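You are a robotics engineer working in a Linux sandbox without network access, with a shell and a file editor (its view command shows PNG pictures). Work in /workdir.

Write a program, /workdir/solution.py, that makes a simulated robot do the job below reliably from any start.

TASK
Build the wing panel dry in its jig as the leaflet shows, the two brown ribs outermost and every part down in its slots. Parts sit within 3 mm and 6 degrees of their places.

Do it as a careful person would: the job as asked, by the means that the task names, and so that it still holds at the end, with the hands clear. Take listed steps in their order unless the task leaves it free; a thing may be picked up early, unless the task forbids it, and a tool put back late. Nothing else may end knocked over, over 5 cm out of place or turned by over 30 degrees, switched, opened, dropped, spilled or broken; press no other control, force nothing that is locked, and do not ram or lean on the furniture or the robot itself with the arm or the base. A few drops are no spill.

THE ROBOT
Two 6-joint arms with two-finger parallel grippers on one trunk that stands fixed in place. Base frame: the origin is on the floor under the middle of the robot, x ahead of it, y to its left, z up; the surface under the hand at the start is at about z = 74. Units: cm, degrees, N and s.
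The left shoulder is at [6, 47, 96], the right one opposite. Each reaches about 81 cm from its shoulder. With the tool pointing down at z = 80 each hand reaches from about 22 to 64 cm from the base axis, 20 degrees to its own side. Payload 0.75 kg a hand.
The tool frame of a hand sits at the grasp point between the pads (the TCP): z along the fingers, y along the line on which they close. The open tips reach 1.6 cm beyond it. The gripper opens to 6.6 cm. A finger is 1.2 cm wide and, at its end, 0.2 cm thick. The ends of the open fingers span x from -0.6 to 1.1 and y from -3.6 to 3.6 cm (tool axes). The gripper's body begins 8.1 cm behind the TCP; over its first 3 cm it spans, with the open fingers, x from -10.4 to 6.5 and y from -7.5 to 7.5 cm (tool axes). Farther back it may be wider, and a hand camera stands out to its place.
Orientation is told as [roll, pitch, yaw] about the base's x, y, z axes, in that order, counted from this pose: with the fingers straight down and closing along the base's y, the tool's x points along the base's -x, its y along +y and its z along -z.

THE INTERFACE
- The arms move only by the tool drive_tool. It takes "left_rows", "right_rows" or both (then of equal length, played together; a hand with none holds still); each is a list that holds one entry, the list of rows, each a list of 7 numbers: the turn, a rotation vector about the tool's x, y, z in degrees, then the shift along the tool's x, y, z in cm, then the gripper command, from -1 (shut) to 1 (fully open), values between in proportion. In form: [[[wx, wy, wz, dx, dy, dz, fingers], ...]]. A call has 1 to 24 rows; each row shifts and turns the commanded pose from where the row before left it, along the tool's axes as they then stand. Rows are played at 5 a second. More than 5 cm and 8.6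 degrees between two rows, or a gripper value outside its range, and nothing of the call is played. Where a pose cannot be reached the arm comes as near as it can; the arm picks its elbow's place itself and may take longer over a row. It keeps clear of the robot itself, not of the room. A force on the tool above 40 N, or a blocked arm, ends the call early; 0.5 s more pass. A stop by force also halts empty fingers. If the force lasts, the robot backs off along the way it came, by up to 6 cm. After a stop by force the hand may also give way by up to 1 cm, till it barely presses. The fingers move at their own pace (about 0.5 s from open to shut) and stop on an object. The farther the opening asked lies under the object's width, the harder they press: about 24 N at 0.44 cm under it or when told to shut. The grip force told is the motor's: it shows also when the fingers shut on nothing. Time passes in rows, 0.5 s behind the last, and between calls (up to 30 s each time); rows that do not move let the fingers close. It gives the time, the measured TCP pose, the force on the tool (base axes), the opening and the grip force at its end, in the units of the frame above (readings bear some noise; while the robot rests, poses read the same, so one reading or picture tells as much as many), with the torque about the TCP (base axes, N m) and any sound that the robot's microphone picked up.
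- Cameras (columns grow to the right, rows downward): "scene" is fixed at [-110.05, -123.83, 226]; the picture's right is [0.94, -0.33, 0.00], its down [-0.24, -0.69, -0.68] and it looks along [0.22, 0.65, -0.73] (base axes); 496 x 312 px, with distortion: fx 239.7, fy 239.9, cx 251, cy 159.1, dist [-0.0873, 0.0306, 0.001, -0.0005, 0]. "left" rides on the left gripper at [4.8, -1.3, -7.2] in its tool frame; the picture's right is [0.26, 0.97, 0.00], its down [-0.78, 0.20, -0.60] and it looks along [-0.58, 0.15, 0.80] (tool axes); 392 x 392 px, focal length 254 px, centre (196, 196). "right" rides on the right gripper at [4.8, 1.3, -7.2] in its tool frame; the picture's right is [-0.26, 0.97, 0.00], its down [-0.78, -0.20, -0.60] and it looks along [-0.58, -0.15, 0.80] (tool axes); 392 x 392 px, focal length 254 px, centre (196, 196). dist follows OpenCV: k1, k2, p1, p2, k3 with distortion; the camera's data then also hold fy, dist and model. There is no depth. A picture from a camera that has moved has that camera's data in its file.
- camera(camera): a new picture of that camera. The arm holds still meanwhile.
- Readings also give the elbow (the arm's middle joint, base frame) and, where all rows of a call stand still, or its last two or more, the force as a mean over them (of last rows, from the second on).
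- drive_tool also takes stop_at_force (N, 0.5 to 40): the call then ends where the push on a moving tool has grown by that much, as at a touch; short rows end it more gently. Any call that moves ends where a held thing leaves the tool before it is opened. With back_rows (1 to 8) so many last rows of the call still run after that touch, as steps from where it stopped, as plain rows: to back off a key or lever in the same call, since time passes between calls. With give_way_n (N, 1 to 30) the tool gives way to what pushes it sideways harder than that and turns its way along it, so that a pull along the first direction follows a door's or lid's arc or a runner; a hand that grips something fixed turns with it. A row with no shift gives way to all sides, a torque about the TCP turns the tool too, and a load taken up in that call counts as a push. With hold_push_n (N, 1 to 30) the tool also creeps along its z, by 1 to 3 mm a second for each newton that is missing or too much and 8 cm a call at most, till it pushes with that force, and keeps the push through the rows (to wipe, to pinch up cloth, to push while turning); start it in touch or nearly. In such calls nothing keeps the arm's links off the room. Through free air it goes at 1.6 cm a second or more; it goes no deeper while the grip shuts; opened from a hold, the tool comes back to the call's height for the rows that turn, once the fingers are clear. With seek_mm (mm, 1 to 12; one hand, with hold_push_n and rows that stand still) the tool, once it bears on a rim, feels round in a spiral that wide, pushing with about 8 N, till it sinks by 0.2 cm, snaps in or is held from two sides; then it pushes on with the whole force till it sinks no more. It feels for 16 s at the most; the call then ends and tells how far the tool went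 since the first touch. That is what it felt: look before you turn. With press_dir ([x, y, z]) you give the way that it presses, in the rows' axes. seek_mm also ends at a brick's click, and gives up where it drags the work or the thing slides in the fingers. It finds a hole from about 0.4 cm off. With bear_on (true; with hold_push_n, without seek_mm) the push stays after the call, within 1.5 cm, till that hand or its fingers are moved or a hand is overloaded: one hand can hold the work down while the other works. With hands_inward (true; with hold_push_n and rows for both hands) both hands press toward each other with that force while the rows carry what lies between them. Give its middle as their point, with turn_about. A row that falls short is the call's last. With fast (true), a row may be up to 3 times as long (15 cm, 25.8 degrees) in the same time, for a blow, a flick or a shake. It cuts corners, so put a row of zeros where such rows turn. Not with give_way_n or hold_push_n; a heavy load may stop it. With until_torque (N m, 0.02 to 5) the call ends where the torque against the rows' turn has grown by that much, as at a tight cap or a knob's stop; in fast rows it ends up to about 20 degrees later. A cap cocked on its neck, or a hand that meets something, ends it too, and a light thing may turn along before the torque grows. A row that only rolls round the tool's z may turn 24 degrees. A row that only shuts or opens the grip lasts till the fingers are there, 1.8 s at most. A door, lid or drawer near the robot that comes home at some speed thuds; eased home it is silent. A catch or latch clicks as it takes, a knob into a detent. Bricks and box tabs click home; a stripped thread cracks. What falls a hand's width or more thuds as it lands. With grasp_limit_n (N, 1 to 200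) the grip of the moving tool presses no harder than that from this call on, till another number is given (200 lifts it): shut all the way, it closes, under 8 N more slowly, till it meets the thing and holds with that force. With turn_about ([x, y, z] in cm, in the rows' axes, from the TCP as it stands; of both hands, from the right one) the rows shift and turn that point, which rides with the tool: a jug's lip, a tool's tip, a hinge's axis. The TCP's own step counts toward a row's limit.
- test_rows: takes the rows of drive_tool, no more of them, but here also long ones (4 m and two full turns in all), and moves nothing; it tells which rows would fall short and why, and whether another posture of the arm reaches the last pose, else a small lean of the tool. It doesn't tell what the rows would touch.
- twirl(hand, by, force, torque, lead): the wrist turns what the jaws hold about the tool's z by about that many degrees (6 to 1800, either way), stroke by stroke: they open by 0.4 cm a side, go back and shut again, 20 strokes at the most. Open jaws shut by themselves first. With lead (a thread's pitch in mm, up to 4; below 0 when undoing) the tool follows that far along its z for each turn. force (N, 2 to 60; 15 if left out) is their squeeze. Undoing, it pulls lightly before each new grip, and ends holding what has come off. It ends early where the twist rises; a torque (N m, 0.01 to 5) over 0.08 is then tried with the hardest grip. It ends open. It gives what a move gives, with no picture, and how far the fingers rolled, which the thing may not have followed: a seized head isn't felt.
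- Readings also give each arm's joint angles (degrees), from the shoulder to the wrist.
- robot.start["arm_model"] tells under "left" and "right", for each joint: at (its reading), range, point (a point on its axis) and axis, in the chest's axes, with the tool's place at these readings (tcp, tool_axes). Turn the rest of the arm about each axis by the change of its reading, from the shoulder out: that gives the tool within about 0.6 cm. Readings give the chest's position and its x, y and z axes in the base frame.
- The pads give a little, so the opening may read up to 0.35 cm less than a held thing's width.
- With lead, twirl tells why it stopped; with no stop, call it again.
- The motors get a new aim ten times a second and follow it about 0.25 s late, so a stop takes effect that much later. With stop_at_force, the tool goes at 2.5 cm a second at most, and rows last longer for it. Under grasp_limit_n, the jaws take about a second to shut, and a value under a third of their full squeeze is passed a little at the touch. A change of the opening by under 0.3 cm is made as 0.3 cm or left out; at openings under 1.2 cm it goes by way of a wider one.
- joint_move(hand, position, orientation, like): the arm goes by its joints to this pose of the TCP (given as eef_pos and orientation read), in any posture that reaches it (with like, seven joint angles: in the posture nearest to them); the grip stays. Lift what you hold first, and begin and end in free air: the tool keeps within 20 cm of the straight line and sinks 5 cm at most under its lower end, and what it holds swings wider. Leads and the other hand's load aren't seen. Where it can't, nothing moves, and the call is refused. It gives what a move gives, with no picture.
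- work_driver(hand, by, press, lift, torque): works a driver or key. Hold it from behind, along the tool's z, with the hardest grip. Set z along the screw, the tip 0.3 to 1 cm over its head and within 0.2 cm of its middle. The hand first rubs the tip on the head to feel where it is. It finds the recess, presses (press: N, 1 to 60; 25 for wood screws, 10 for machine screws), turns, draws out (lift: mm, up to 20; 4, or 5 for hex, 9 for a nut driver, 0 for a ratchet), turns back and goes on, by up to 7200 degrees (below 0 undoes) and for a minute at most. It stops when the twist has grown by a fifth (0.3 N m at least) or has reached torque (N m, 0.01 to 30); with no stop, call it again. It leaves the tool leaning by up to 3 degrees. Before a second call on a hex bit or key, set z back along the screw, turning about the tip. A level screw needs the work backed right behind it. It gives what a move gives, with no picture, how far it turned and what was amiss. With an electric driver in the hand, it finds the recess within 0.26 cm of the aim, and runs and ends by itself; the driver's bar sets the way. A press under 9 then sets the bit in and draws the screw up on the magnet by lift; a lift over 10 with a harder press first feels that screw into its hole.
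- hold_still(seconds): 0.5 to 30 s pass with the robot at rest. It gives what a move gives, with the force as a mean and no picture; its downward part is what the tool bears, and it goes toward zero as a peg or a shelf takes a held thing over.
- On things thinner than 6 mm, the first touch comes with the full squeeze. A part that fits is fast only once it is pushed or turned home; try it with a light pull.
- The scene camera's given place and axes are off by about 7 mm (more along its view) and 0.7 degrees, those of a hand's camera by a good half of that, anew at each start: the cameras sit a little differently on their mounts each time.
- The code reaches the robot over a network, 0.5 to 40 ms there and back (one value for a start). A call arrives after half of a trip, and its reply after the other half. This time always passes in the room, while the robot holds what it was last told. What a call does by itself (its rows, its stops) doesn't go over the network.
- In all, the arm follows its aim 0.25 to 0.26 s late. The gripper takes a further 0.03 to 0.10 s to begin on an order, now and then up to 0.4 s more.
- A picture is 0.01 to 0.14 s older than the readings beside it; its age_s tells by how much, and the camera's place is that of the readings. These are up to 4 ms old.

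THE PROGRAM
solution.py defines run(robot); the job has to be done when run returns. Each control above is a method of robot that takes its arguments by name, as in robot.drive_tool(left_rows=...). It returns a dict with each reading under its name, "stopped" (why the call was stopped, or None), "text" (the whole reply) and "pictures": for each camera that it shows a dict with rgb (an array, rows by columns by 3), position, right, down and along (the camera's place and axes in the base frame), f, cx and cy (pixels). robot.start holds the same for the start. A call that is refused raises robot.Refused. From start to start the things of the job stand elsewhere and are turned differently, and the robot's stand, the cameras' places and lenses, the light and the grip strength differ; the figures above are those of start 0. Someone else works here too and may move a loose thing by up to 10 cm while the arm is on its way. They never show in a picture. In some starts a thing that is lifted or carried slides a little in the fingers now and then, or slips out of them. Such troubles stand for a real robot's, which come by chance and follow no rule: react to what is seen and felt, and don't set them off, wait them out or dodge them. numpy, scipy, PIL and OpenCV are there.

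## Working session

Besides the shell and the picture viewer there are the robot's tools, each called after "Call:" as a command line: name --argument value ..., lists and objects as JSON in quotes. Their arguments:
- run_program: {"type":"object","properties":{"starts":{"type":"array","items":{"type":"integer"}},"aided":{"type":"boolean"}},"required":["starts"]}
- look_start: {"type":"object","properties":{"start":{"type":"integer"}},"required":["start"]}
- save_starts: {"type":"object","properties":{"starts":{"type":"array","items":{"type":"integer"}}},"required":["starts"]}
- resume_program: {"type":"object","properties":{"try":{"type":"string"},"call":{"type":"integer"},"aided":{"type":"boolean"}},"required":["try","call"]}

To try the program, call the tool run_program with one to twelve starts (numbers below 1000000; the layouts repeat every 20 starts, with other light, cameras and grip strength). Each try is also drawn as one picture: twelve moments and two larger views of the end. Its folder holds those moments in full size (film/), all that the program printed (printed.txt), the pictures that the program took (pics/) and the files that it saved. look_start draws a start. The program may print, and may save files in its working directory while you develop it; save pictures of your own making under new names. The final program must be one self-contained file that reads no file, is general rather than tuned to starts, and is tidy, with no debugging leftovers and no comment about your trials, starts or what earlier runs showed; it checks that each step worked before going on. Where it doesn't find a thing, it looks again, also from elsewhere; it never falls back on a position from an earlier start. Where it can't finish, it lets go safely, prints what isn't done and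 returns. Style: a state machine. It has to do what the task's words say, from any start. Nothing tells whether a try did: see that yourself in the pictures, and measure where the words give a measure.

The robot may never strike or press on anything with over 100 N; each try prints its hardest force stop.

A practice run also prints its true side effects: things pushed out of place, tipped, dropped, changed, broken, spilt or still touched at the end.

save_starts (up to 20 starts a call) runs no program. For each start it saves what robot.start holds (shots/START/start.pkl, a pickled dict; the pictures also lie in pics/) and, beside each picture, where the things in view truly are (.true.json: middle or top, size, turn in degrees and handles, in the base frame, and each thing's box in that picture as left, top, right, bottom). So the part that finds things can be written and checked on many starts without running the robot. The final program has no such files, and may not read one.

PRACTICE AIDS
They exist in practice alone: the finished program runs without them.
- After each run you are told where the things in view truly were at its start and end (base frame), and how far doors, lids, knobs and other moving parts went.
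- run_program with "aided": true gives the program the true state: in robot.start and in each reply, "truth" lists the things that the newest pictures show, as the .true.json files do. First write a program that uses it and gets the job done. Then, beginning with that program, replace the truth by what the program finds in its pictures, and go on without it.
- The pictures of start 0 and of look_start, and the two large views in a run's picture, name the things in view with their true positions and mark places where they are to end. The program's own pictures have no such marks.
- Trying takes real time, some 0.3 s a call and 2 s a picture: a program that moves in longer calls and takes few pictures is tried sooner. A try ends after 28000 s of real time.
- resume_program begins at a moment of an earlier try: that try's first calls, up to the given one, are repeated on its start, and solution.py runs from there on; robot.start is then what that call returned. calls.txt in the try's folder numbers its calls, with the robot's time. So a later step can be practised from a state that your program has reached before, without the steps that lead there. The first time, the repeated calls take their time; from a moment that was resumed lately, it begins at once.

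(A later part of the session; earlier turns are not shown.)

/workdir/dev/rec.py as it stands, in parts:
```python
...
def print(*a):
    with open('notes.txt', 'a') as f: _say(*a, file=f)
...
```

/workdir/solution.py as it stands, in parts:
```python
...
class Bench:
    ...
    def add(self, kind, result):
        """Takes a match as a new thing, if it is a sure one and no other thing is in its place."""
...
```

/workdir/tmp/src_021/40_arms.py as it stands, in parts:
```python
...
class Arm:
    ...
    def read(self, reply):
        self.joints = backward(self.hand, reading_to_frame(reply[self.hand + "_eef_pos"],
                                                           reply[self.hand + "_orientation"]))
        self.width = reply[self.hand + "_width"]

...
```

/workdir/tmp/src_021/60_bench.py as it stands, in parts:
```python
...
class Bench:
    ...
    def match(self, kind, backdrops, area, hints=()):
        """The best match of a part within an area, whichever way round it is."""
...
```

```bash
cd /workdir && sed -n 1,300p src/90_builder.py
```

```text
# ---------------------------------------------------------------- the state machine

TIP_POINT = FINGERTIP[None, :3, 3]


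def grid(xs, ys, z, step):
    x, y = np.meshgrid(np.arange(xs[0], xs[1] + 0.1, step), np.arange(ys[0], ys[1] + 0.1, step))
    return np.c_[x.ravel(), y.ravel(), np.full(x.size, z)]


def seat_pose(thing, seat):
    """The pose in a seat that is nearest to the part's own."""
    turned = thing.kind in REVERSIBLE and thing.pose[:3, 1] @ seat[:3, 1] < 0
    return seat @ HALF_TURN if turned else seat


def seat_error(thing, seat):
    """How far a part's corners lie from where they belong. As no part can sink below its seat,
    that counts for nothing; a shift that nothing stops counts more."""
    corners = thing.shape.vertices
    if thing.kind == "carbon tube":
        corners = corners * [0, 1, 0] + thing.shape.centre
    errors = (apply(thing.pose, corners) - apply(seat_pose(thing, seat), corners)) @ seat[:3, :3]
    errors[:, 2] -= min(errors[:, 2].mean(), 0)
    return np.abs(errors * [1, 1.55 if thing.kind in FREE_ENDED else 1, 1]).max()


def way_out(tool):
    """The direction, along the faces of the fingers, that is nearest to straight up."""
    direction = np.cross(tool[:3, 1], np.cross([0, 0, 1], tool[:3, 1]))
    return direction / norm(direction)


def is_gripped(grip):
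    return max(grip.width - 0.35, 0.06) < grip.arm.width < grip.width + 0.3


class Builder:
    """Each state is a method that returns the next state."""

    PATIENCE, TOLERANCE, NEARLY = 12, 0.3, 1.1

    def __init__(self, robot):
        self.calibration = Calibration()
        self.bench = Bench(self.calibration)
        self.arms = {hand: Arm(robot, hand, self.calibration) for hand in HANDS}
        self.step = self.plan = self.thing = self.target = self.seat = None
        self.grip = self.next_grip = self.pressure = self.interrupted = self.reason = None
        self.held, self.areas, self.troubles, self.insertions = False, [], 0, 0

    def run(self):
        state = self.start
        while state:
            try:
                state = state()
            except Interrupted as interruption:
                if state != self.recover:
                    self.interrupted = state
                state = self.trouble(str(interruption), self.recover)

    # Moving

    def other(self, arm):
        return self.arms["left" if arm.hand == "right" else "right"]

    def holds(self, arm):
        return self.held and arm is self.grip.arm

    def load_points(self, arm, step=1.5):
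        """Points on the part in the hand, in the tool's axes."""
        if not self.holds(arm):
            return np.zeros((0, 3))
        return apply(inverse(self.grip.frame), self.thing.shape.outline(step))

    def moving_points(self, arm):
        """Points on the hand and its part, which may slide and tilt between the fingers."""
        load = self.load_points(arm)
        sagged = load + np.outer(0.4 + 0.11 * norm(load - TIP_POINT), [0, 0, 1])
        return np.r_[hand_points(arm.opening), load, sagged]

    def obstacle(self, arm):
        other = self.other(arm)
        return np.r_[arm_points(other, other.joints), apply(other.tool, self.load_points(other))]

    def relief(self):
        return self.bench.relief(self.thing if self.held else None)

    def resting_joints(self, arm):
        return arm.solve(shift(34, 56 * SIDE[arm.hand], 102) @ DOWN)

    def travel(self, arm, joints):
        path = route(arm, arm.joints, joints, self.relief(), self.moving_points(arm), self.obstacle(arm))
        if path is None:
            raise Interrupted("there is no free way")
        arm.follow(path)

    def park(self, arm):
        if np.abs(arm.joints - self.resting_joints(arm)).max() > 10:
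            self.travel(arm, self.resting_joints(arm))

    def above(self, arm, tool):
        """The frame over a place of work from which the hand is free to travel, if within reach."""
        gap = self.relief().travel_gap(tool, self.moving_points(arm))
        tools = shift(z=np.linspace(np.clip(0.7 - gap, 2.5, 8), 2.5, 12)) @ tool
        return tools[np.minimum(joint_room(arm.solve(tools)), 0).argmax()]

    def go_above(self, arm, tool):
        self.park(self.other(arm))
        self.travel(arm, arm.solve(self.above(arm, tool)))

    def close_on(self, grip, play, backward, room):
        """Comes at the part against the backward direction and shuts the fingers on it. They
        touch down where the room under them is small. Gives the grip as it came about."""
        arm, tool = grip.arm, self.thing.pose @ grip.frame
        tips = apply(FINGERTIP, [[0, -2, 0], [0, 2, 0]])
        corners = apply(self.thing.pose, self.thing.shape.vertices) - apply(tool, TIP_POINT)
        ready = shift(*backward * min((corners @ backward).max() + 0.5, 3.5)) @ tool
        arm.grip(grip.width + play)
        arm.line(ready)
        arm.settle(ready, tips, min(0.15, play / 5))
        if room < 0.35:
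            arm.line(shift(z=-room - 0.25) @ tool, pace=0.6, touching=True)
        else:
            arm.line(tool, pace=0.6)
            arm.settle(tool, tips, 0.1, 3)
        arm.grip(0)
        if not is_gripped(grip):
            raise Interrupted(f"the fingers missed the {self.thing.kind}")
        return grip._replace(frame=grip.frame @ from_twist(twist_between(tool, arm.tool) * [1, 0, 1, 0, 1, 0]))

    def lower(self, goal, allowance):
        """Lowers the part to a frame, and feels about for the way if it stays too high."""
        arm, thing = self.grip.arm, self.thing
        about = (shift(*apply(goal @ inverse(self.grip.frame), thing.shape.centre))
                 @ turn("z", heading(self.calibration.jig())))
        sway = [1, thing.kind not in FREE_ENDED, 0, 0, 0, np.degrees(1 / max(thing.length / 2, 6))]
        ways = np.zeros((6, 6))
        ways[:, [0, 1, 5]] = (1, 1, 0), (-1, -1, 0), (1, -1, 0), (-1, 1, 0), (0, 0, 1), (0, 0, -1)
        arm.line(goal, pace=0.6, touching=True)
        if arm.miss(goal, TIP_POINT)[0, 2] < allowance:
            return True
        for aside in from_twist(np.concatenate([ways * sway * reach for reach in (0.15, 0.25, 0.35)])):
            arm.line(about @ aside @ inverse(about) @ goal, pace=0.3, touching=True)
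            if arm.miss(goal, TIP_POINT)[0, 2] < allowance:
                arm.line(goal, pace=0.3, touching=True)
                return True
        return False

    # Seeing

    def picture(self, arm):
        picture, other = arm.picture(), self.other(arm)
        picture.intruders = hand_items(other.tool, other.width)
        return picture

    def look(self, arm, points, distances, worth):
        """Takes a picture from where it is worth most, and tells how well it shows each point."""
        relief, obstacle = self.relief(), self.obstacle(arm)
        arm.opening = FULL_OPENING
        joints, shown = viewpoints(arm, points, distances, relief, obstacle)
        if len(joints):
            values = worth(joints, shown) * (1 - np.abs(joints - arm.joints).max(1) / 1500)
            for k in np.argsort(-values)[:8]:
                path = route(arm, arm.joints, joints[k], relief, hand_points(FULL_OPENING), obstacle)
                if path is not None:
                    arm.follow(path)
                    return self.picture(arm), shown[k]
        raise Interrupted("there is no place to look from")

    def look_at_part(self, arm, distances):
        """A picture of the whole of the part at work, with both its ends."""
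        points = apply(self.thing.pose, self.thing.shape.outline(2.5))
        ends = norm(points - self.thing.middle) > 0.4 * self.thing.length
        return self.look(arm, points, distances, lambda _, shown: shown.mean(1) + shown[:, ends].min(1))[0]

    def witness(self):
        """A picture of the part at work from the other hand, if that can get to see it."""
        try:
            return [self.bench.register(self.look_at_part(self.other(self.grip.arm), (16, 42)))]
        except Interrupted:
            return []

    def locate(self, pictures, guesses, near, far, sliding=False, rises=(-np.inf, np.inf)):
        """Fits the part at work near the first guess; more freely only if that fits clearly better
        and its rise is within bounds. Near and far are each a covariance and the pixels to search."""
        shape, backdrops = self.thing.shape, self.bench.backdrops(pictures, self.thing)
        best = max((best_fit(shape, guesses[:1], near[0], backdrops, radius) for radius in (0, near[1])),
                   key=lambda result: result.score)
        free = best_fit(shape, guesses, far[0], backdrops, far[1])
        if (free.score > 1.1 * best.score + 0.01
                and rises[0] < (apply(free.pose, shape.centre) - apply(guesses[0], shape.centre))[2] < rises[1]):
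            best = free
        return find_ends(shape, best, backdrops) if sliding and is_match(best) else best

    def sight(self, grip):
        """Measures the part from the hand that is about to grip it; tells whether it is there."""
        to_part = adjoint(grip.frame @ FINGERTIP)
        result = self.locate([self.picture(grip.arm)], [self.thing.pose],
                             (carried(spread(0.25, 0.25, 0.15, 1, 1, 1), to_part), 18),
                             (carried(spread(0.6, 0.6, 0.2, 3, 2, 3), to_part), 36))
        there = is_match(result, max(SURE - 0.03 * self.troubles, LIKELY))
        if there:
            self.thing.pose = result.pose
        return there

    def measure_grip(self, witnessed):
        """Measures how the part lies in the fingers; tells whether that worked."""
        arm, frame, width = self.grip
        if not is_gripped(self.grip):
            raise Interrupted(f"the {self.thing.kind} has left the fingers")
        self.thing.pose = arm.tool @ inverse(frame)
        pictures = [self.picture(arm)] + (self.witness() if witnessed else [])
        to_part, roll = adjoint(frame @ FINGERTIP), 4 if width > 2.5 or self.target is None else 0.8
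        result = self.locate(pictures, [self.thing.pose],
                             (carried(spread(0.2, 0.04, 0.2, roll, 2, 0.4), to_part), 25),
                             (carried(spread(0.9, 0.05, 0.6, 2 * roll, 9, 0.4), to_part), 50),
                             self.thing.kind in STRIPS and len(pictures) > 1)
        if is_match(result):
            self.thing.pose, self.grip = result.pose, self.grip._replace(frame=inverse(result.pose) @ arm.tool)
        return is_match(result)

    def see_put_down(self, pictures):
        """Finds the part at work near its destination; tells whether it is there."""
        thing, place = self.thing, self.destination()
        result = self.locate(pictures, [place, thing.pose],
                             (spread(0.15, 0.15, 0.15, 1, 1, 0.7), 10), (spread(0.4, 0.5, 0.7, 5, 6, 2), 25),
                             thing.kind in FREE_ENDED, (-0.35, 0.4 if self.seat is None else np.inf))
        if is_match(result):
            self.thing.pose = result.pose
        return is_match(result)

    # Keeping track

    def free_seats(self, step):
        return [seat for seat in step.seats if all(thing.seat is not seat for thing in self.bench.things)]

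    def destination(self):
        return self.target if self.seat is None else seat_pose(self.thing, self.calibration.jig() @ self.seat)

    def is_in_place(self):
        return self.seat is None or seat_error(self.thing, self.destination()) < self.TOLERANCE

    def is_covered(self):
        """Whether the part at work lies under others that are seated."""
        return any(thing.seat is not None and LAYER.get(thing.kind, 2) > LAYER.get(self.thing.kind, 2)
                   for thing in self.bench.things)

    def accept(self):
        """Books the part at work as being where it was to go."""
        if self.seat is not None:
            self.thing.seat, self.troubles = self.seat, 0
            self.bench.fallen.discard(self.thing.kind)
            return self.choose
        self.thing.rests += 1
        if self.insertions >= 4 or self.thing.rests > 3:
            return self.trouble(f"the {self.thing.kind} did not go into its slots", self.choose)
        return self.choose

    def trouble(self, reason, state):
        """Goes on with the state, unless too much has gone wrong since a part was last seated."""
        self.troubles, self.reason = self.troubles + 1, reason
        if self.troubles > self.PATIENCE + 6:
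            return self.set_down if self.held and self.troubles < self.PATIENCE + 10 else self.report
        return self.give_up if self.troubles > self.PATIENCE and state != self.recover else state

    def lose(self, fallen):
        """Forgets where the part at work is, and has it searched for around there."""
        if self.thing in self.bench.things:
            self.bench.things.remove(self.thing)
        if fallen:
            self.bench.fallen.add(self.thing.kind)
        self.areas = [np.clip(self.thing.middle[:2] + [[-reach], [reach]], *self.bench.area())
                      for reach in (13, 21)]
        return self.trouble(f"the {self.thing.kind} is not where it was", self.survey)

    # States

    def start(self):
        for arm in self.arms.values():
            arm.jump(self.resting_joints(arm))
        return self.find_jig

    def find_jig(self):
        self.calibration.forget()
        points = grid((42, 64), (-38, 22), TABLE_Z, 5)
        unseen = np.ones(len(points))
        for _ in range(5):
            picture, shown = self.look(self.arms["right"], points, (35, 50), lambda _, s: s @ unseen)
            if self.bench.find_jig(picture):
                return self.calibrate
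            unseen *= 1 - 0.7 * shown
        return self.trouble("the jig was not found", self.find_jig)

    def calibrate(self):
        spots = grid((-10, 10), (-18, 18), RAIL_Z, 4)
        ends = np.abs(spots[:, 1]) > 11
        for hand, arm in self.arms.items():
            def worth(joints, shown):
```

```bash
cd /workdir && sed -n 301,570p src/90_builder.py
```

```text
                news = (np.linalg.slogdet(self.calibration.doubt(hand, joints))[1]
                        - np.linalg.slogdet(self.calibration.picture_noise(hand, joints))[1])
                return news * np.minimum(1, shown[:, ends].mean(1) / 0.35) ** 2

            for _ in range(12):
                if self.calibration.count(hand) < 7:
                    points = apply(self.calibration.jig(), spots)
                    self.bench.learn_from(self.look(arm, points, (18, 32), worth)[0])
            self.park(arm)
            if self.calibration.count(hand) < 6:
                return self.trouble("the jig was not seen often enough", self.find_jig)
        return self.survey

    def survey(self):
        """Looks around the place where a part went missing, else over the whole table."""
        everywhere = not self.areas
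        area = self.bench.area() if everywhere else self.areas.pop(0)
        points = grid(*area.T, TABLE_Z + 1, 4)
        if self.plan is None:
            points = points[~self.bench.on_jig(points)]
        need, pictures = np.full(len(points), 1.6 if everywhere else 2.4), []
        for hand, arm in self.arms.items():
            mine = points[:, 1] * SIDE[hand] > -1
            for _ in range(5 if everywhere else 3):
                if need[mine].sum() < 0.15 * len(points):
                    break
                self.park(self.other(arm))
                picture, shown = self.look(arm, points[mine], (22, 36),
                                           lambda _, shown: np.minimum(shown, need[mine]).sum(1))
                need[mine] = np.maximum(need[mine] - shown, 0)
                pictures.append(picture)
        self.bench.review(pictures, area)
        return self.choose

    def choose(self):
        self.step = next((step for step in STEPS if self.free_seats(step)), None)
        if self.step is None:
            return self.check
        kind, free_seats = self.step.kind, self.free_seats(self.step)
        loose = [thing for thing in self.bench.things if thing.kind == kind and thing.seat is None]
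        if len(loose) < len(free_seats) and self.troubles < 4 or not loose:
            if self.troubles > 1:
                self.bench.fallen.add(kind)
            return self.trouble(f"a {kind} was not found", self.survey)
        in_the_way = [thing for thing in loose if self.bench.on_jig(thing.middle)]
        self.plan = min((Plan(thing, free_seats, list(self.arms.values()), self.bench, 0.7 * self.troubles)
                         for thing in in_the_way or loose), key=lambda plan: plan.cost)
        self.thing, self.grip, self.areas = self.plan.thing, self.plan.grip, []
        if not np.isfinite(self.plan.cost):
            return self.lose(False)
        return self.approach if self.thing.examined else self.examine

    def examine(self):
        """Sees a long or fallen part whole, to be sure of its ends and of how it lies."""
        arm, thing = self.grip.arm, self.thing
        self.park(self.other(arm))
        pictures = [self.look_at_part(arm, (18, 30)) for _ in range(2 + (thing.kind in self.bench.fallen))]
        reach = min(0.4 * thing.length, 11)
        result = self.bench.match(thing.kind, self.bench.backdrops(pictures, thing),
                                  thing.middle[:2] + [[-reach], [reach]], [thing.pose])
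        if not is_match(result, SURE):
            return self.lose(False)
        thing.pose, thing.examined = result.pose, True
        return self.choose

    def approach(self):
        self.grip.arm.opening = FULL_OPENING
        self.go_above(self.grip.arm, self.thing.pose @ self.grip.frame)
        return self.pick if self.sight(self.grip) else self.lose(False)

    def pick(self):
        arm, tool = self.grip.arm, self.thing.pose @ self.grip.frame
        relief = self.bench.relief(self.thing)
        room = relief.gap(relief.exact, tool, both_fingers(FINGER_POINTS, self.grip.width + PUT_PLAY))
        self.grip = self.close_on(self.grip, self.plan.play, way_out(tool), room)
        self.held, self.insertions, self.thing.presses = True, 0, 0
        arm.line(self.above(arm, arm.tool), touching=True)
        return self.carry

    def carry(self):
        seating = self.insertions < 4 and self.troubles <= self.PATIENCE
        self.target, self.seat = self.plan.destination(self.grip, seating)
        if self.target is None:
            return self.hold_out
        self.go_above(self.grip.arm, self.target @ self.grip.frame)
        return self.aim

    def hold_out(self):
        """Brings the part to where the other hand can take it."""
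        arm = self.grip.arm
        self.insertions += 1
        pose, self.next_grip = self.plan.meeting(self.grip)
        self.park(self.other(arm))
        self.travel(arm, arm.solve(pose @ self.grip.frame))
        if not self.measure_grip(True):
            return self.carry
        moved = np.abs(twist_between(pose, self.thing.pose)) > [0.7] * 3 + [8] * 3
        return self.carry if moved.any() else self.take_over

    def take_over(self):
        giving, (arm, frame, _) = self.grip, self.next_grip
        arm.opening = FULL_OPENING
        self.travel(arm, arm.solve(self.thing.pose @ frame @ shift(z=-STANDOFF)))
        if not self.sight(self.next_grip):
            return self.carry
        self.grip = self.close_on(self.next_grip, HANDOVER_PLAY, -(self.thing.pose @ frame)[:3, 2], np.inf)
        self.insertions = 0
        giving.arm.grip(giving.width + PICK_PLAY)
        giving.arm.line(giving.arm.tool @ shift(z=-STANDOFF))
        return self.carry

    def aim(self):
        """Measures the part in the fingers, and makes sure that its destination still holds."""
        if self.seat is None:
            self.measure_grip(False)
            return self.insert
        if self.measure_grip(True):
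            target, seat = self.plan.destination(self.grip, True)
            if seat is self.seat and target[:3, 1] @ self.target[:3, 1] > 0:
                self.target = target
                return self.insert
        self.insertions += 1
        return self.carry

    def insert(self):
        arm, tool = self.grip.arm, self.target @ self.grip.frame
        points, tailward = self.load_points(arm, 3.0), self.calibration.jig()[:3, 0]
        way_in = self.step.way_in if self.seat is not None else [(0, 1.3)]
        entry, *goals = [shift(*aside * tailward + [0, 0, height]) @ tool
                         for aside, height in [*way_in, (0, -0.3)]]
        arm.line(shift(z=0.5) @ entry)
        arm.settle(shift(z=0.5) @ entry, points, 0.15, 2)
        arm.line(entry, pace=0.6)
        arm.settle(entry, points, 0.1)
        for goal in goals:
            if not self.lower(goal, 0.65 if goal is goals[-1] else 0.35) and self.insertions < 6:
                self.insertions += 1
                arm.line(self.above(arm, tool), touching=True)
                return self.carry
        if self.seat is not None and self.thing.kind in FREE_ENDED:
            arm.settle(shift(z=arm.miss(tool, TIP_POINT)[0, 2]) @ tool, TIP_POINT, 0.07, 4)
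        return self.release

    def release(self):
        arm = self.grip.arm
        self.thing.pose, self.held = arm.tool @ inverse(self.grip.frame), False
        arm.grip(max(self.grip.width + 0.6, 1.3))
        clear = shift(*2 * way_out(arm.tool)) @ arm.tool
        arm.line(clear, self.above(arm, clear))
        return self.inspect if self.troubles <= self.PATIENCE else self.give_up

    def inspect(self):
        """Looks at the part from where the hands are."""
        self.grip.arm.grip(FULL_OPENING)
        arms = [self.grip.arm] if self.seat is None else self.arms.values()
        seen = self.see_put_down([self.bench.register(self.picture(arm)) for arm in arms])
        return self.accept() if seen and self.is_in_place() else self.scrutinise

    def scrutinise(self):
        """Takes a close look at a part that does not seem to be where it was put."""
        thing = self.thing
        arm = max(self.arms.values(), key=lambda arm: SIDE[arm.hand] * thing.middle[1])
        self.park(self.other(arm))
        if not self.see_put_down([self.bench.register(self.look_at_part(arm, (14, 26))) for _ in range(3)]):
            return self.accept() if self.is_covered() else self.lose(True)
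        if self.is_in_place():
            return self.accept()
        if thing.presses < 3 and seat_error(thing, self.destination()) < self.NEARLY:
            thing.presses += 1
            self.pressure = pressing(thing, self.destination(), list(self.arms.values()), self.bench.relief(thing))
            if self.pressure:
                return self.press
        return self.trouble(f"the {thing.kind} is not down in its slots",
                            self.give_up if self.is_covered() else self.choose)

    def press(self):
        """Sets the shut fingertips on a part, draws it to its seat and presses it down."""
        arm, tool, way = self.pressure
        self.grip, arm.opening = Grip(arm, None, 0.0), 0.0
        self.go_above(arm, tool)
        arm.line(shift(z=0.8) @ tool)
        arm.settle(shift(z=0.8) @ tool, TIP_POINT, 0.1)
        lead = np.array([0, 0, -0.3])
        arm.line(shift(*lead) @ tool, pace=0.6, touching=True)
        goal = shift(*way[:2]) @ tool
        for sinking in (0, 0, min(way[2], 0) - 0.1):
            pull = np.clip(-arm.miss(goal, TIP_POINT)[0, :2], -1.5, 1.5)
            pull = np.clip(lead[:2] + pull, way[:2] - 0.3, way[:2] + 0.3) - lead[:2]
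            leads = lead + np.linspace(0.2, 1, 5)[:, None] * np.r_[pull, sinking]
            arm.glide(arm.solve(shift(*leads.T) @ tool), touching=True)
            lead = leads[-1]
        arm.line(self.above(arm, arm.tool), touching=True)
        return self.scrutinise

    def check(self):
        """Looks the whole panel over for a part that has shifted since it was seated."""
        pictures, points = [], apply(self.calibration.jig(), grid((-10, 10), (-16, 16), 4, 4))
        for arm in self.arms.values():
            self.park(self.other(arm))
            need = np.ones(len(points))
            for _ in range(2):
                picture, shown = self.look(arm, points, (18, 30), lambda _, shown: shown @ need)
                need *= 1 - 0.8 * shown
                pictures.append(self.bench.register(picture))
        for thing in [thing for thing in self.bench.things if thing.seat is not None and thing.doubts < 2]:
            self.thing, self.seat = thing, thing.seat
            if not (self.see_put_down(pictures) and self.is_in_place()):
                thing.seat, thing.doubts = None, thing.doubts + 1
                return self.scrutinise
        return self.finish

    def recover(self):
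        """Brings the hands apart and up into free air, and goes on by what they hold."""
        dropped = self.held and not is_gripped(self.grip)
        if dropped:
            self.thing.pose, self.held = self.grip.arm.tool @ inverse(self.grip.frame), False
        if (("force" in self.reason or "blocked" in self.reason) and self.interrupted
                not in (self.pick, self.take_over, self.insert, self.release, self.press)):
            self.bench.clutter = min(self.bench.clutter + 2, 12)
        for arm in sorted(self.arms.values(), key=self.holds):
            if not self.holds(arm) and arm.opening < FULL_OPENING:
                arm.grip(min(max(arm.width + 0.8, 1.3), FULL_OPENING))
            if not self.holds(arm) and distance_to(self.obstacle(arm), arm.tool, self.moving_points(arm)) < 3:
                arm.line(arm.tool @ shift(z=-STANDOFF), touching=True)
            if self.relief().travel_gap(arm.tool, self.moving_points(arm)) < 1.5:
                arm.line(self.above(arm, arm.tool), touching=True)
            if not arm.in_step:
                arm.jump(arm.slack())
        if self.held:
            return self.carry
        if self.troubles > self.PATIENCE:
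            return self.give_up
        if self.interrupted in (self.pick, self.carry, self.hold_out, self.take_over, self.aim, self.insert):
            return self.lose(True)
        if self.interrupted in (self.release, self.press):
            return self.scrutinise
        return self.choose if self.interrupted in (self.examine, self.approach) else self.interrupted

    def give_up(self):
        return self.carry if self.held else self.finish

    def set_down(self):
        """The last resort: lowers the part where it is, till it rests on something."""
        arm, relief = self.grip.arm, self.relief()
        height = relief.gap(relief.exact, arm.tool, np.r_[hand_points(0), self.load_points(arm, 0.5)])
        arm.line(shift(z=-height) @ arm.tool, touching=True)
        return self.release

    def finish(self):
        for arm in self.arms.values():
            arm.opening = FULL_OPENING
            self.park(arm)
        return self.report

    def report(self):
        left = [f"{step.kind} ({len(self.free_seats(step))})" for step in STEPS if self.free_seats(step)]
        if left:
            print(f"Not done, since {self.reason}. Not in place: {', '.join(left)}.")
        else:
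            print("The wing panel is built.")


def run(robot):
    Builder(robot).run()
```

```bash
cd /workdir && ls runs | tail -30 && ls runs/021_start118 && cat dev/watch.py && grep -n "stringer" runs/021_start118/notes.txt | head -30
```

```text
019_start64
019_start65
019_start66
019_start67
019_start69
019_start71
020_start100
020_start101
020_start102
020_start103
020_start104
020_start105
020_start106
020_start107
020_start108
020_start109
020_start110
020_start111
021_start112
021_start113
021_start114
021_start115
021_start116
021_start117
021_start118
021_start119
021_start120
021_start121
021_start122
021_start123
calls.txt
end.pkl
film
film.png
log.pkl
notes.txt
pics
printed.txt
snaps.pkl
solution.py


def watch(b, rec):
    g = globals(); snaps = []
    def wrap(cls, name, after):
        plain = getattr(cls, name)
        def w(s, *a, **k):
            r = plain(s, *a, **k); after(s, r, *a, **k); return r
        w.__name__ = name; setattr(cls, name, w)
    def attitude(t): return f'{t.middle} up {t.pose[2,:3]} heading {heading(t.pose):.0f}'
    def state(name):
        plain = getattr(Builder, name)
        def w(s, *a):
            t, p = s.thing, s.grip
            print(f'[{rec.n}] {name}' + (f' {t.kind} {p.arm.hand} cost {s.plan.cost:.1f} lean {np.degrees(np.arccos(-p.frame[2,2])):.0f} at {(p.frame@FINGERTIP)[:3,3]} {attitude(t)}' if name == 'approach' else
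                  f' {t.kind} {s.pressure[0].hand} way {s.pressure[2]} z {s.pressure[1][:3,2]}' if name == 'press' else ''))
            snaps.append(dict(n=rec.n, state=name, values=s.calibration.values.copy(), things=[(x.kind, x.pose.copy(), None if x.seat is None else x.seat.copy(), x.examined) for x in s.bench.things],
                              index=s.bench.things.index(t) if t in s.bench.things else None, hand=p and p.arm.hand, grasp=p.frame if s.held else None, width=p and p.width, target=s.target, seat=s.seat,
                              arms={h: (a.trim.copy(), a.command.copy(), a.opening) for h, a in s.arms.items()}, areas=list(s.areas), fallen=set(s.bench.fallen), bare=s.bench.bare.astype(np.float16) if name == 'survey' else None))
            _pickle.dump(snaps, open('snaps.pkl', 'wb'))
            before = set(s.bench.things)
            try: r = plain(s, *a)
            except Interrupted as e: print('   INTERRUPTED', e); raise
            if name == 'pick': print('   width', round(p.arm.width, 2), 'grasp', twist_between(p.frame @ FINGERTIP, s.grip.frame @ FINGERTIP))
            if name in ('aim', 'hold_out'): print('   in hand', twist_between(p.frame @ FINGERTIP, s.grip.frame @ FINGERTIP), 'width', round(p.arm.width, 2))
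            if name in ('inspect', 'scrutinise'): print('  ', 'SEAT' if s.seat is not None else 'rest', s.target[:3, 3], 'OK' if t.seat is not None else '')
            if name == 'examine': print('   examined', t.kind, attitude(t))
            if name == 'survey':
                print('   missing', {k: s.bench.missing(k) for k in KIT if s.bench.missing(k)})
                for x in s.bench.things:
                    if before and x not in before: print('   found', x.kind, attitude(x))
            return r
        w.__name__ = name; setattr(Builder, name, w)
    for name in ('find_jig calibrate survey examine approach pick carry hold_out take_over aim insert release inspect scrutinise recover finish press check give_up set_down').split(): state(name)
    wrap(Builder, 'trouble', lambda s, r, reason, state: print('   TROUBLE', s.troubles, reason))
    def located(s, r, pictures, guesses, *a):
        thing = s.thing
        if r.count: print('   located', thing.kind, round(float(r.score), 2), r.count, twist_between(guesses[0], r.pose), 'max', np.abs(apply(r.pose, thing.shape.vertices) - apply(guesses[0], thing.shape.vertices)).max(0))
    wrap(Builder, 'locate', located)
    for name in ('match_standing', 'match_fallen'):
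        wrap(Bench, name, lambda s, r, kind, *a, name=name: s.fallen and r.count and print('  ', name, kind, round(float(r.score), 2), r.count, apply(r.pose, SHAPES[kind].centre), r.pose[2, :3]))
    def moved(s, r, goals, touching=False):
        if snaps and snaps[-1]['state'] in ('pick', 'insert', 'take_over', 'press'):
            goal = s.calibration.tool(s.hand, goals[-1]); t = twist_between(goal @ FINGERTIP, s.tool @ FINGERTIP)
            print(f'     {rec.n} z {(goal@FINGERTIP)[2,3]:.2f} miss', goal[:3, :3] @ t[:3], goal[:3, :3] @ t[3:])
    wrap(Arm, 'glide', moved)
    if 'meddle' in g: meddle(b, rec)
444:   examined stringer [ 50.82 -30.94  75.71] up [-0.13  0.01  0.99] heading -81
445:[624] approach stringer right cost 1.1 lean 12 at [-0.   -6.3   0.13] [ 50.82 -30.94  75.71] up [-0.13  0.01  0.99] heading -81
446:   located stringer 0.58 262 [ 0.08 -0.01 -0.01 -0.03 -2.58 -0.03] max [0.01 0.09 0.05]
456:   located stringer 0.63 345 [-0.    0.14  0.17 -0.82  0.03  0.13] max [0.04 0.15 0.41]
468:   located stringer 0.64 424 [ 0.05 -0.16  0.03 -0.09 -0.46 -0.  ] max [0.05 0.16 0.06]
531:   located stringer 0.61 1048 [ 0.02 -0.17  0.05 -0.08  0.11  0.13] max [0.06 0.17 0.07]
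```

```bash
cd /workdir && cat > tmp/ystat.py <<'EOF'
import re,glob,numpy as np
rows=[]
for f in sorted(glob.glob('/workdir/runs/0[12]*_start*/notes.txt')):
    run=int(f.split('/')[3][:3])
    if run<16: continue
    L=open(f).read().split('\n')
    state=None; aim={}; seq=[]
    for l in L:
        m=re.match(r'\[(\d+)\] (\w+)',l)
        if m: state=m.group(2); continue
        m=re.match(r'\s+located (stringer|carbon tube) ([\d.]+) (\d+) \[(.*?)\]',l)
        if m:
            v=np.array(m.group(4).split(),float); seq.append((m.group(1),state,v))
    for kind in ('stringer','carbon tube'):
        s=[(st,v) for k,st,v in seq if k==kind]
        sts=[x[0] for x in s]
        if sts[:3]==['approach','aim','inspect']:
            chk=[v for st,v in s if st=='check']
            rows.append((f.split('/')[3],kind,s[0][1][1],s[1][1][1],s[2][1][1],chk[0][1] if chk and len(s)==4 else np.nan))
for kind in ('stringer','carbon tube'):
    A=np.array([r[2:] for r in rows if r[1]==kind])
    print(kind,len(A))
    for r in rows:
        if r[1]==kind: print('  ',r[0],np.round(r[2:],2))
    ok=np.abs(A[:,1])<0.35
    B=A[ok]
    print('slope inspect~aim',np.polyfit(B[:,1],B[:,2],1),'std',B[:,2].std(),'mean',B[:,2].mean())
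    for w in (0,0.25,0.5,0.75,1): print(w, np.sqrt(((B[:,2]+w*B[:,1])**2).mean()).round(3), np.abs(B[:,2]+w*B[:,1]).max().round(2))
EOF
python3 tmp/ystat.py
```

```text
stringer 45
   016_start20 [ 0.01  0.09 -0.2    nan]
   016_start24 [-0.02  0.11 -0.04   nan]
   016_start26 [-0.09  0.23  0.16   nan]
   016_start28 [ 0.02  0.05 -0.23   nan]
   016_start32 [ 0.07  0.06 -0.34   nan]
   016_start37 [-0.02  0.05 -0.14 -0.1 ]
   018_start40 [-0.01  0.02 -0.06 -0.08]
   018_start41 [ 0.03  0.03 -0.02 -0.05]
   018_start43 [-0.   -0.01  0.29   nan]
   018_start44 [0.01 0.01 0.05 0.01]
   018_start46 [0.   0.18 0.08 0.05]
   018_start48 [ 0.01 -0.04 -0.01  0.02]
   018_start50 [ 0.01  0.06 -0.07 -0.12]
   018_start52 [-0.01  0.13 -0.02 -0.03]
   018_start53 [ 0.01 -0.05  0.01 -0.04]
   018_start55 [ 0.05  0.04 -0.25   nan]
   018_start57 [-0.03  0.16 -0.15 -0.14]
   018_start59 [-0.01  0.04  0.18  0.14]
   019_start60 [ 0.  0.  0. nan]
   019_start62 [-0.03  0.04 -0.02 -0.03]
   019_start66 [ 0.   -0.    0.03  0.03]
   019_start67 [ 0.01 -0.02  0.03  0.  ]
   019_start69 [-0.01 -0.13  0.04  0.07]
   020_start100 [-0.02 -0.    0.     nan]
   020_start102 [ 0.03  0.04 -0.01  0.  ]
   020_start103 [-0.    0.04  0.02 -0.01]
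   020_start104 [ 0.   -0.02 -0.    0.01]
   020_start105 [ 0.   -0.12  0.1   0.09]
   020_start106 [-0.02 -0.   -0.06 -0.1 ]
   020_start107 [-0.04  0.04 -0.04 -0.03]
   020_start108 [ 0.01 -0.12  0.11   nan]
   020_start110 [-0.65  0.35 -0.02   nan]
   020_start111 [ 0.02 -0.03  0.09  0.11]
   021_start112 [ 0.08  0.16 -0.19 -0.17]
   021_start113 [ 0.02 -0.02 -0.01 -0.01]
   021_start114 [ 0.02 -0.18  0.08  0.09]
   021_start115 [-0.   -0.08  0.04  0.05]
   021_start116 [ 0.    0.07 -0.06   nan]
   021_start117 [-0.   -0.06  0.03  0.05]
   021_start118 [-0.01  0.14 -0.16 -0.17]
   021_start119 [ 0.   -0.1   0.07  0.1 ]
   021_start120 [-0.01  0.08 -0.03 -0.03]
   021_start121 [ 0.02 -0.14  0.11  0.06]
   021_start122 [ 0.    0.06 -0.24   nan]
   021_start123 [0.11 0.17 0.12 0.07]
slope inspect~aim [-0.44949951 -0.00612478] std 0.12318160852045222 mean -0.01613636363636364
0 0.124 0.34
0.25 0.118 0.32
0.5 0.116 0.31
0.75 0.119 0.33
1 0.127 0.39
carbon tube 45
   016_start20 [-0.03  0.03  0.29   nan]
   016_start24 [ 0.18 -0.09  0.63   nan]
   016_start26 [-0.08 -0.46 -0.36   nan]
   016_start28 [ 0.11 -0.51 -0.08 -0.03]
   016_start32 [-0.02  0.03  0.06   nan]
   016_start37 [ 0.01  0.03  0.12 -0.01]
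   018_start40 [ 0.02  0.15 -0.03  0.04]
   018_start41 [ 0.16 -0.37 -0.02 -0.16]
   018_start43 [-0.02 -0.05  0.13 -0.02]
   018_start44 [-0.01  0.06  0.22  0.2 ]
   018_start46 [-0.04  0.01  0.06 -0.05]
   018_start48 [ 0.19  0.33  0.02 -0.12]
   018_start50 [-0.01  0.12 -0.2  -0.11]
   018_start52 [ 0.02 -0.11  0.01 -0.1 ]
   018_start53 [-0.    0.12 -0.1  -0.06]
   018_start55 [ 0.21 -0.27  0.03   nan]
   018_start57 [-0.17 -0.14  0.1   0.  ]
   018_start59 [-0.   -0.08  0.06  0.08]
   019_start60 [-0.01 -0.04  0.09  0.19]
   019_start62 [-0.    0.16 -0.17 -0.09]
   019_start65 [ 0.03 -0.1   0.16 -0.1 ]
   019_start66 [ 0.01 -0.08  0.06 -0.02]
   019_start69 [ 0.03 -0.07 -0.02 -0.12]
   020_start100 [ 0.04 -0.07  0.02 -0.15]
   020_start101 [-0.03  0.06 -0.13   nan]
   020_start102 [-0.02  0.13 -0.09  0.1 ]
   020_start103 [ 0.   -1.37  0.97   nan]
   020_start104 [-0.19  0.2  -0.13 -0.07]
   020_start105 [ 0.15 -0.    0.04 -0.08]
   020_start107 [ 0.02  0.07  0.01 -0.12]
   020_start109 [-0.02  0.05  0.01  0.13]
   020_start110 [-0.02  0.15 -0.05   nan]
   020_start111 [ 0.05  0.6  -0.04  0.05]
   021_start112 [ 0.19 -0.01  0.23   nan]
   021_start113 [-0.    0.11 -0.07 -0.01]
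   021_start114 [ 0.01  0.07  0.04 -0.05]
   021_start115 [-0.01 -0.04 -0.01  0.03]
   021_start116 [-0.    0.15 -0.06   nan]
   021_start117 [-0.02 -0.06  0.24   nan]
   021_start118 [-0.09 -0.29  0.14  0.06]
   021_start119 [ 0.03  0.02 -0.09 -0.03]
   021_start120 [-0.05  0.41 -0.02   nan]
   021_start121 [ 0.02 -0.04  0.01 -0.05]
   021_start122 [ 0.   -0.11  0.11  0.01]
   021_start123 [-0.03  0.09 -0.04  0.01]
slope inspect~aim [-0.53845641  0.05035497] std 0.14633097678414136 mean 0.04358974358974359
0 0.153 0.63
0.25 0.143 0.61
0.5 0.14 0.58
0.75 0.144 0.56
1 0.153 0.54
```

```bash
cd /workdir && ./mk final && awk '{l=length($0)} l>100{a++} l>105{b++} l>110{c++} END{print a,b,c}' solution.py && awk 'length($0)>100 {print FILENAME":"FNR": "length($0)}' src/*.py | wc -l; python3 - <<'EOF'
import ast,re
src=open('/workdir/solution.py').read()
t=ast.parse(src)
names=set()
for n in ast.walk(t):
    if isinstance(n,(ast.FunctionDef,ast.ClassDef)): names.add(n.name)
    if isinstance(n,ast.Name) and isinstance(n.ctx,ast.Store): names.add(n.id)
    if isinstance(n,ast.Attribute) and isinstance(n.ctx,ast.Store): names.add(n.attr)
    if isinstance(n,ast.arg): names.add(n.arg)
for n in sorted(names):
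    if len(re.findall(r'\b'+n+r'\b',src))<2: print('unused',n)
EOF
grep -n -B3 '^# -----' solution.py | head -60; cat tmp/ed.py; which pyflakes flake8 pycodestyle black; ls dev
```

```text
2385 solution.py
86 30 11
86
19-SIDE = {"left": 1, "right": -1}
20-
21-
22:# ---------------------------------------------------------------- frames
--
91-    return np.degrees(np.arctan2(-frame[0, 1], frame[1, 1]))
92-
93-
94:# ---------------------------------------------------------------- kinematics
--
226-        return sum(sighting[0] == hand for sighting in self.sightings)
227-
228-
229:# ---------------------------------------------------------------- shapes
--
492-            (SHAPES["finger"], tool @ mirrored @ shift(y=opening / 2))]
493-
494-
495:# ---------------------------------------------------------------- vision
--
922-                               for score, place in peaks]
923-        found += distinct(shape, candidates, each)
924-    return [pose for _, pose in sorted(found, key=lambda candidate: -candidate[0])[:count]]
925:# ---------------------------------------------------------------- arms
--
1089-        self.send([slack] * 2)
1090-
1091-
1092:# ---------------------------------------------------------------- free room
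--
1240-
1241-
1242-
1243:# ---------------------------------------------------------------- the bench
--
1537-        self.bare = np.where(votes == 0, self.bare, votes)
1538-
1539-
1540:# ---------------------------------------------------------------- planning
--
1821-        raise Interrupted("the hands cannot meet on the part")
1822-
1823-
1824:# ---------------------------------------------------------------- the state machine
def sub(f,a,b):
    f='/workdir/src/'+f if '/' not in f else f
    s=open(f).read(); assert s.count(a)==1,(f,a,s.count(a)); s=s.replace(a,b); open(f,'w').write(s)
def between(f,a,b,new):
    f='/workdir/src/'+f if '/' not in f else f
    s=open(f).read(); assert s.count(a)==1,(f,a,s.count(a)); i=s.index(a); j=s.index(b,i+1); open(f,'w').write(s[:i]+new+s[j:])
ba.py
cases.py
col.py
drop.py
fit0.py
fric.py
kerr.py
kerr2.py
kerr3.py
lib.py
m.py
mk_ends.py
models0.py
ov.py
par
rec.py
resume.py
t1.py
t2.py
t3.py
t_a.py
t_abs.py
t_abss.py
t_ax.py
t_axs.py
t_cal.py
t_ck.py
t_cks.py
t_col.py
t_col2.py
t_e.py
t_ends.py
t_ends2.py
t_find.py
t_h.py
t_jig.py
t_leaf.py
t_len.py
t_plan.py
t_reg.py
t_reg2.py
t_regs.py
t_sc.py
t_score.py
t_scs.py
t_te.py
t_tube.py
t_v.py
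t_x.py
vis0.py
watch.pywhich: no pyflakes in (/usr/local/sbin:/usr/local/bin:/usr/sbin:/usr/bin:/sbin:/bin)
which: no flake8 in (/usr/local/sbin:/usr/local/bin:/usr/sbin:/usr/bin:/sbin:/bin)
which: no pycodestyle in (/usr/local/sbin:/usr/local/bin:/usr/sbin:/usr/bin:/sbin:/bin)
which: no black in (/usr/local/sbin:/usr/local/bin:/usr/sbin:/usr/bin:/sbin:/bin)
```

```bash
cd /workdir && awk 'length($0)>100 {print FILENAME":"FNR": "$0}' src/*.py | cut -c1-160
```

```text
src/10_frames.py:150:     ARM_DEVIATION = [0.3, 0.3, 0.55] + [0.5] * 3 + [0.7] * 3 + [2.5] * 3 + [0.7, 0.4, 0.5] + [0.5] * 3
src/20_shapes.py:209:     """The table top in the jig's axes, without the stretch behind the jig where the leaflet stands."""
src/20_shapes.py:210:     corners = [(-26, -109), (44, -109), (44, -22), (12, -22), (12, 25), (44, 25), (44, 51), (-26, 51)]
src/20_shapes.py:252: FINGER_POINTS = FINGER_POINTS[(FINGER_POINTS[:, 2] > -2.5) | (np.arange(len(FINGER_POINTS)) % 4 == 0)]
src/30_vision.py:105:             nearness = np.minimum(plane[0] * RAY[x0:x1] + (plane[1] * RAY[y0:y1] + plane[2])[:, None],
src/30_vision.py:200:                          *find_steps(backdrop.picture.rgb, project(points), normals, *looks, radius)))
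src/30_vision.py:234:             weights = likeness * np.exp(-0.5 * ((offsets - (motion @ twist)[:, None]) / widths) ** 2)
src/30_vision.py:236:             trust = total / (total + 0.08) / (max(width, 1) ** 2 + sharing * (SHAPE_ERROR * scale) ** 2)
src/30_vision.py:286:         points, edges, normals, *looks = backdrop.visible_edges(shape, pose * [1, stretch, 1, 1], 1.0)
src/30_vision.py:288:             _, offsets, likeness = find_steps(backdrop.picture.rgb, project(points), normals, *looks, 4)
src/30_vision.py:289:             rows.append((apply(inverse(pose) @ backdrop.camera, points)[:, 1], edges * len(backdrops) + k,
src/30_vision.py:333:     return fit(shape, match.pose @ shift(y=slide), match.covariance + spread(0, 0.2, 0, 0, 0, 0), backdrops)
src/30_vision.py:348:     return apply(lying, [point for point, _ in spots]), normals[faces], list(map(tuple, colours[faces]))
src/30_vision.py:360:         self.gains = [colour_gains(b, palette, int(min(width * FOCAL / (b.camera[2, 3] - TABLE_Z), 301)))
src/30_vision.py:365:         """For each picture: where it shows the cells of that level, and the directions toward it."""
src/30_vision.py:377:             self.planes[level] = [(pixels, np.float32(toward / cover[..., None])) for pixels, toward in views]
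src/30_vision.py:384:             facing = np.float32([0, 0, 1] if side < 0 else turn("z", 360 * side / self.SIDES)[:3, 0])
src/30_vision.py:392:         sides = np.round(np.arctan2(normals[:, 1], normals[:, 0]) * self.SIDES / 2 / np.pi) % self.SIDES
src/30_vision.py:395:                                                np.where(normals[:, 2] < 0.5, sides, -1).tolist(), paint):
src/30_vision.py:399:         return [(scores[k], self.corner + self.CELL * cells[k]) for k in np.argsort(-scores)[:count]]
src/30_vision.py:416:     and all headings. It lies in one of the lyings (frames), at one of the heights over the table."""
src/30_vision.py:426:                 peaks = maps.peaks(apply(turned, points) + [0, 0, height], apply(turned, normals), paint, each)
src/40_arms.py:138:             frames.append(start @ from_twist(np.linspace(0, 1, 13)[1:, None] * twist_between(start, tool)))
src/50_room.py:15:             tops += [vertices[shape.faces[k]] for k in np.flatnonzero(shape.normals @ pose[2, :3] > 0.1)]
src/50_room.py:24:         board = np.minimum(behind * self.LEAFLET_SLOPE, self.LEAFLET_HEIGHT) * (np.abs(across) < self.LEAFLET_SIDE)
src/50_room.py:52:         return np.minimum(body, [self.gap(heights, tools, fingers) for heights in (self.exact, self.near)])
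src/50_room.py:91:     usual = [(0, 0, 0), (3, 0, 0), (3, 4, 0), (7, 2, 0), (7, 9, 0), (5, 0, 0.1), (13, 5, 0), (13, 14, 0)]
src/50_room.py:116:                 and relief.is_free(tools, points) and distance_to(obstacle, tools, points).min() > apart):
src/50_room.py:141:     shown = (np.abs(pixels - MIDDLE) < MIDDLE - 10).all(-1) & ~finger_mask(mount, FULL_OPENING, 8)[y, x]
src/60_bench.py:11:          "strip holder": [(("carbon tube",), shift(8.2, 0, 1.4)), (("stringer",), shift(4.2, 0, 1.4)),
src/60_bench.py:65:     results = [fit(shape, guess, doubt, showing(backdrops, shape, guess), radius) for guess in guesses]
src/60_bench.py:74:     last_roll = {"carbon tube": 0, "stringer": 90, "main spar": 180, "rear spar": 180}.get(kind, 330)
src/60_bench.py:76:              for rise in ((0, -2.8, 2.8) if tilted else (0,)) for roll in range(0, last_roll + 1, 30)]
src/60_bench.py:104:         """The jig's frame, on which the table and the leaflet depend; a rough one till it is found."""
src/60_bench.py:131:         """The poses, either way round, that a part would have in its empty places in the holders."""
src/60_bench.py:134:         poses = [pose for pose in poses if all(norm(thing.middle - apply(pose, part.shape.centre)) > 2.5
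src/60_bench.py:141:         shape, backdrops, doubt = SHAPES["jig"], self.behind_jig(picture), spread(1.5, 1.5, 1.5, 3, 3, 3)
src/60_bench.py:142:         guesses = search(shape, UPRIGHT, self.backdrops([picture]), [0], ((38, -40), (68, 30)), 16, 36)
src/60_bench.py:143:         best = best_fit(shape, [g for g in guesses if abs(heading(g)) < 45][:6], doubt, backdrops, 30)
src/60_bench.py:160:             best = max(best, fit(SHAPES["jig"], calibration.jig(), doubt * widening + spread(*[0.2] * 6),
src/60_bench.py:176:             picture.correction = inverse(picture.camera) @ self.origin() @ inverse(result.pose) @ picture.camera
src/60_bench.py:201:         if not is_match(result, SURE) or any(norm(other.middle - thing.middle) < 1.0 for other in self.things
src/60_bench.py:227:         """Finds out which part, if any, stands in each place where a holder is meant to have one."""
src/60_bench.py:255:                    key=lambda result: strength(result) * result.pose[2, 2] ** 4 if result.count else 0)
src/60_bench.py:265:                    for guess in search(shape, tumbled(kind, small), backdrops, heights, area, 24, 6.0)]
src/60_bench.py:295:             vote = np.float32(0.5 - true_tones(backdrop)[1]) * ~backdrop.hidden * (backdrop.face == 1)
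src/70_plan.py:16:          Step("servo mount", seats(-0.25, [-7.5, 7.5]), [(0.15, 3.3), (0.12, 2.45), (-0.15, 2.2), (-0.12, 1.3)]),
src/70_plan.py:67:                *(pinches(shift(z=1.47) @ turn("x", side), 2.94, [(-3.95, -0.25), (-1.3, -0.25)], 1.0)
src/70_plan.py:85:                       *(strip_pinches(3.8, -0.1, shift(1.9) @ turn("y", -roll) @ shift(-1.85), roll / 8)
src/70_plan.py:92:                 **{kind: [(x, y, z, way) for y in (*BAYS, -10, 10) for x, z, way in points] for kind, points in {
src/70_plan.py:93:                     "main spar": [(0, 2.9, 0)], "rear spar": [(0, 1.8, 0)], "carbon tube": [(0, 1.0, 0)],
src/70_plan.py:95:                     "trailing edge": [(-1.2, 1.1, 0), (1.2, 0.45, 0), (2.1, -0.2, -1), (-1.9, 0.9, 1)]}.items()}}
src/70_plan.py:158:     return [(shift(corner + roll / 47, 0, height) @ turn("y", -roll) @ shift(-corner), roll / 3 + 4 * height)
src/70_plan.py:170:     return np.min([distance_to(fingers, tools, coming, 2) - 0.7, distance_to(body, tools, coming, 3) - 2,
src/70_plan.py:183:         cost += np.where(room > 6, 3 * np.exp(-np.abs(room) / 12) + (joints[0, :, 3] / 70) ** 2, np.inf)
src/70_plan.py:221:                 total[hand, k] = min(total[hand, k], picking[hand, k] + self.takings(self.grip_of(hand, k)).min())
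src/70_plan.py:222:         self.cost, self.grip = total.min(), self.grip_of(*np.unravel_index(total.argmin(), total.shape))
src/70_plan.py:246:             self.holding = np.minimum(self.holding, (resting + ahead[:, None]).min(1, initial=np.inf))
src/90_builder.py:94:         path = route(arm, arm.joints, joints, self.relief(), self.moving_points(arm), self.obstacle(arm))
src/90_builder.py:131:         return grip._replace(frame=grip.frame @ from_twist(twist_between(tool, arm.tool) * [1, 0, 1, 0, 1, 0]))
src/90_builder.py:144:         for aside in from_twist(np.concatenate([ways * sway * reach for reach in (0.15, 0.25, 0.35)])):
src/90_builder.py:166:                 path = route(arm, arm.joints, joints[k], relief, hand_points(FULL_OPENING), obstacle)
src/90_builder.py:176:         return self.look(arm, points, distances, lambda _, shown: shown.mean(1) + shown[:, ends].min(1))[0]
src/90_builder.py:187:         and its rise is within bounds. Near and far are each a covariance and the pixels to search."""
src/90_builder.py:189:         best = max((best_fit(shape, guesses[:1], near[0], backdrops, radius) for radius in (0, near[1])),
src/90_builder.py:193:                 and rises[0] < (apply(free.pose, shape.centre) - apply(guesses[0], shape.centre))[2] < rises[1]):
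src/90_builder.py:221:             self.thing.pose, self.grip = result.pose, self.grip._replace(frame=inverse(result.pose) @ arm.tool)
src/90_builder.py:228:                              (spread(0.15, 0.15, 0.15, 1, 1, 0.7), 10), (spread(0.4, 0.5, 0.7, 5, 6, 2), 25),
src/90_builder.py:229:                              thing.kind in FREE_ENDED, (-0.35, 0.4 if self.seat is None else np.inf))
src/90_builder.py:237:         return [seat for seat in step.seats if all(thing.seat is not seat for thing in self.bench.things)]
src/90_builder.py:240:         return self.target if self.seat is None else seat_pose(self.thing, self.calibration.jig() @ self.seat)
src/90_builder.py:247:         return any(thing.seat is not None and LAYER.get(thing.kind, 2) > LAYER.get(self.thing.kind, 2)
src/90_builder.py:265:             return self.set_down if self.held and self.troubles < self.PATIENCE + 10 else self.report
src/90_builder.py:290:             picture, shown = self.look(self.arms["right"], points, (35, 50), lambda _, s: s @ unseen)
src/90_builder.py:346:         self.plan = min((Plan(thing, free_seats, list(self.arms.values()), self.bench, 0.7 * self.troubles)
src/90_builder.py:357:         pictures = [self.look_at_part(arm, (18, 30)) for _ in range(2 + (thing.kind in self.bench.fallen))]
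src/90_builder.py:374:         room = relief.gap(relief.exact, tool, both_fingers(FINGER_POINTS, self.grip.width + PUT_PLAY))
src/90_builder.py:406:         self.grip = self.close_on(self.next_grip, HANDOVER_PLAY, -(self.thing.pose @ frame)[:3, 2], np.inf)
src/90_builder.py:464:         if not self.see_put_down([self.bench.register(self.look_at_part(arm, (14, 26))) for _ in range(3)]):
src/90_builder.py:470:             self.pressure = pressing(thing, self.destination(), list(self.arms.values()), self.bench.relief(thing))
src/90_builder.py:505:         for thing in [thing for thing in self.bench.things if thing.seat is not None and thing.doubts < 2]:
src/90_builder.py:523:             if not self.holds(arm) and distance_to(self.obstacle(arm), arm.tool, self.moving_points(arm)) < 3:
src/90_builder.py:533:         if self.interrupted in (self.pick, self.carry, self.hold_out, self.take_over, self.aim, self.insert):
src/90_builder.py:537:         return self.choose if self.interrupted in (self.examine, self.approach) else self.interrupted
src/90_builder.py:545:         height = relief.gap(relief.exact, arm.tool, np.r_[hand_points(0), self.load_points(arm, 0.5)])
src/90_builder.py:556:         left = [f"{step.kind} ({len(self.free_seats(step))})" for step in STEPS if self.free_seats(step)]
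```

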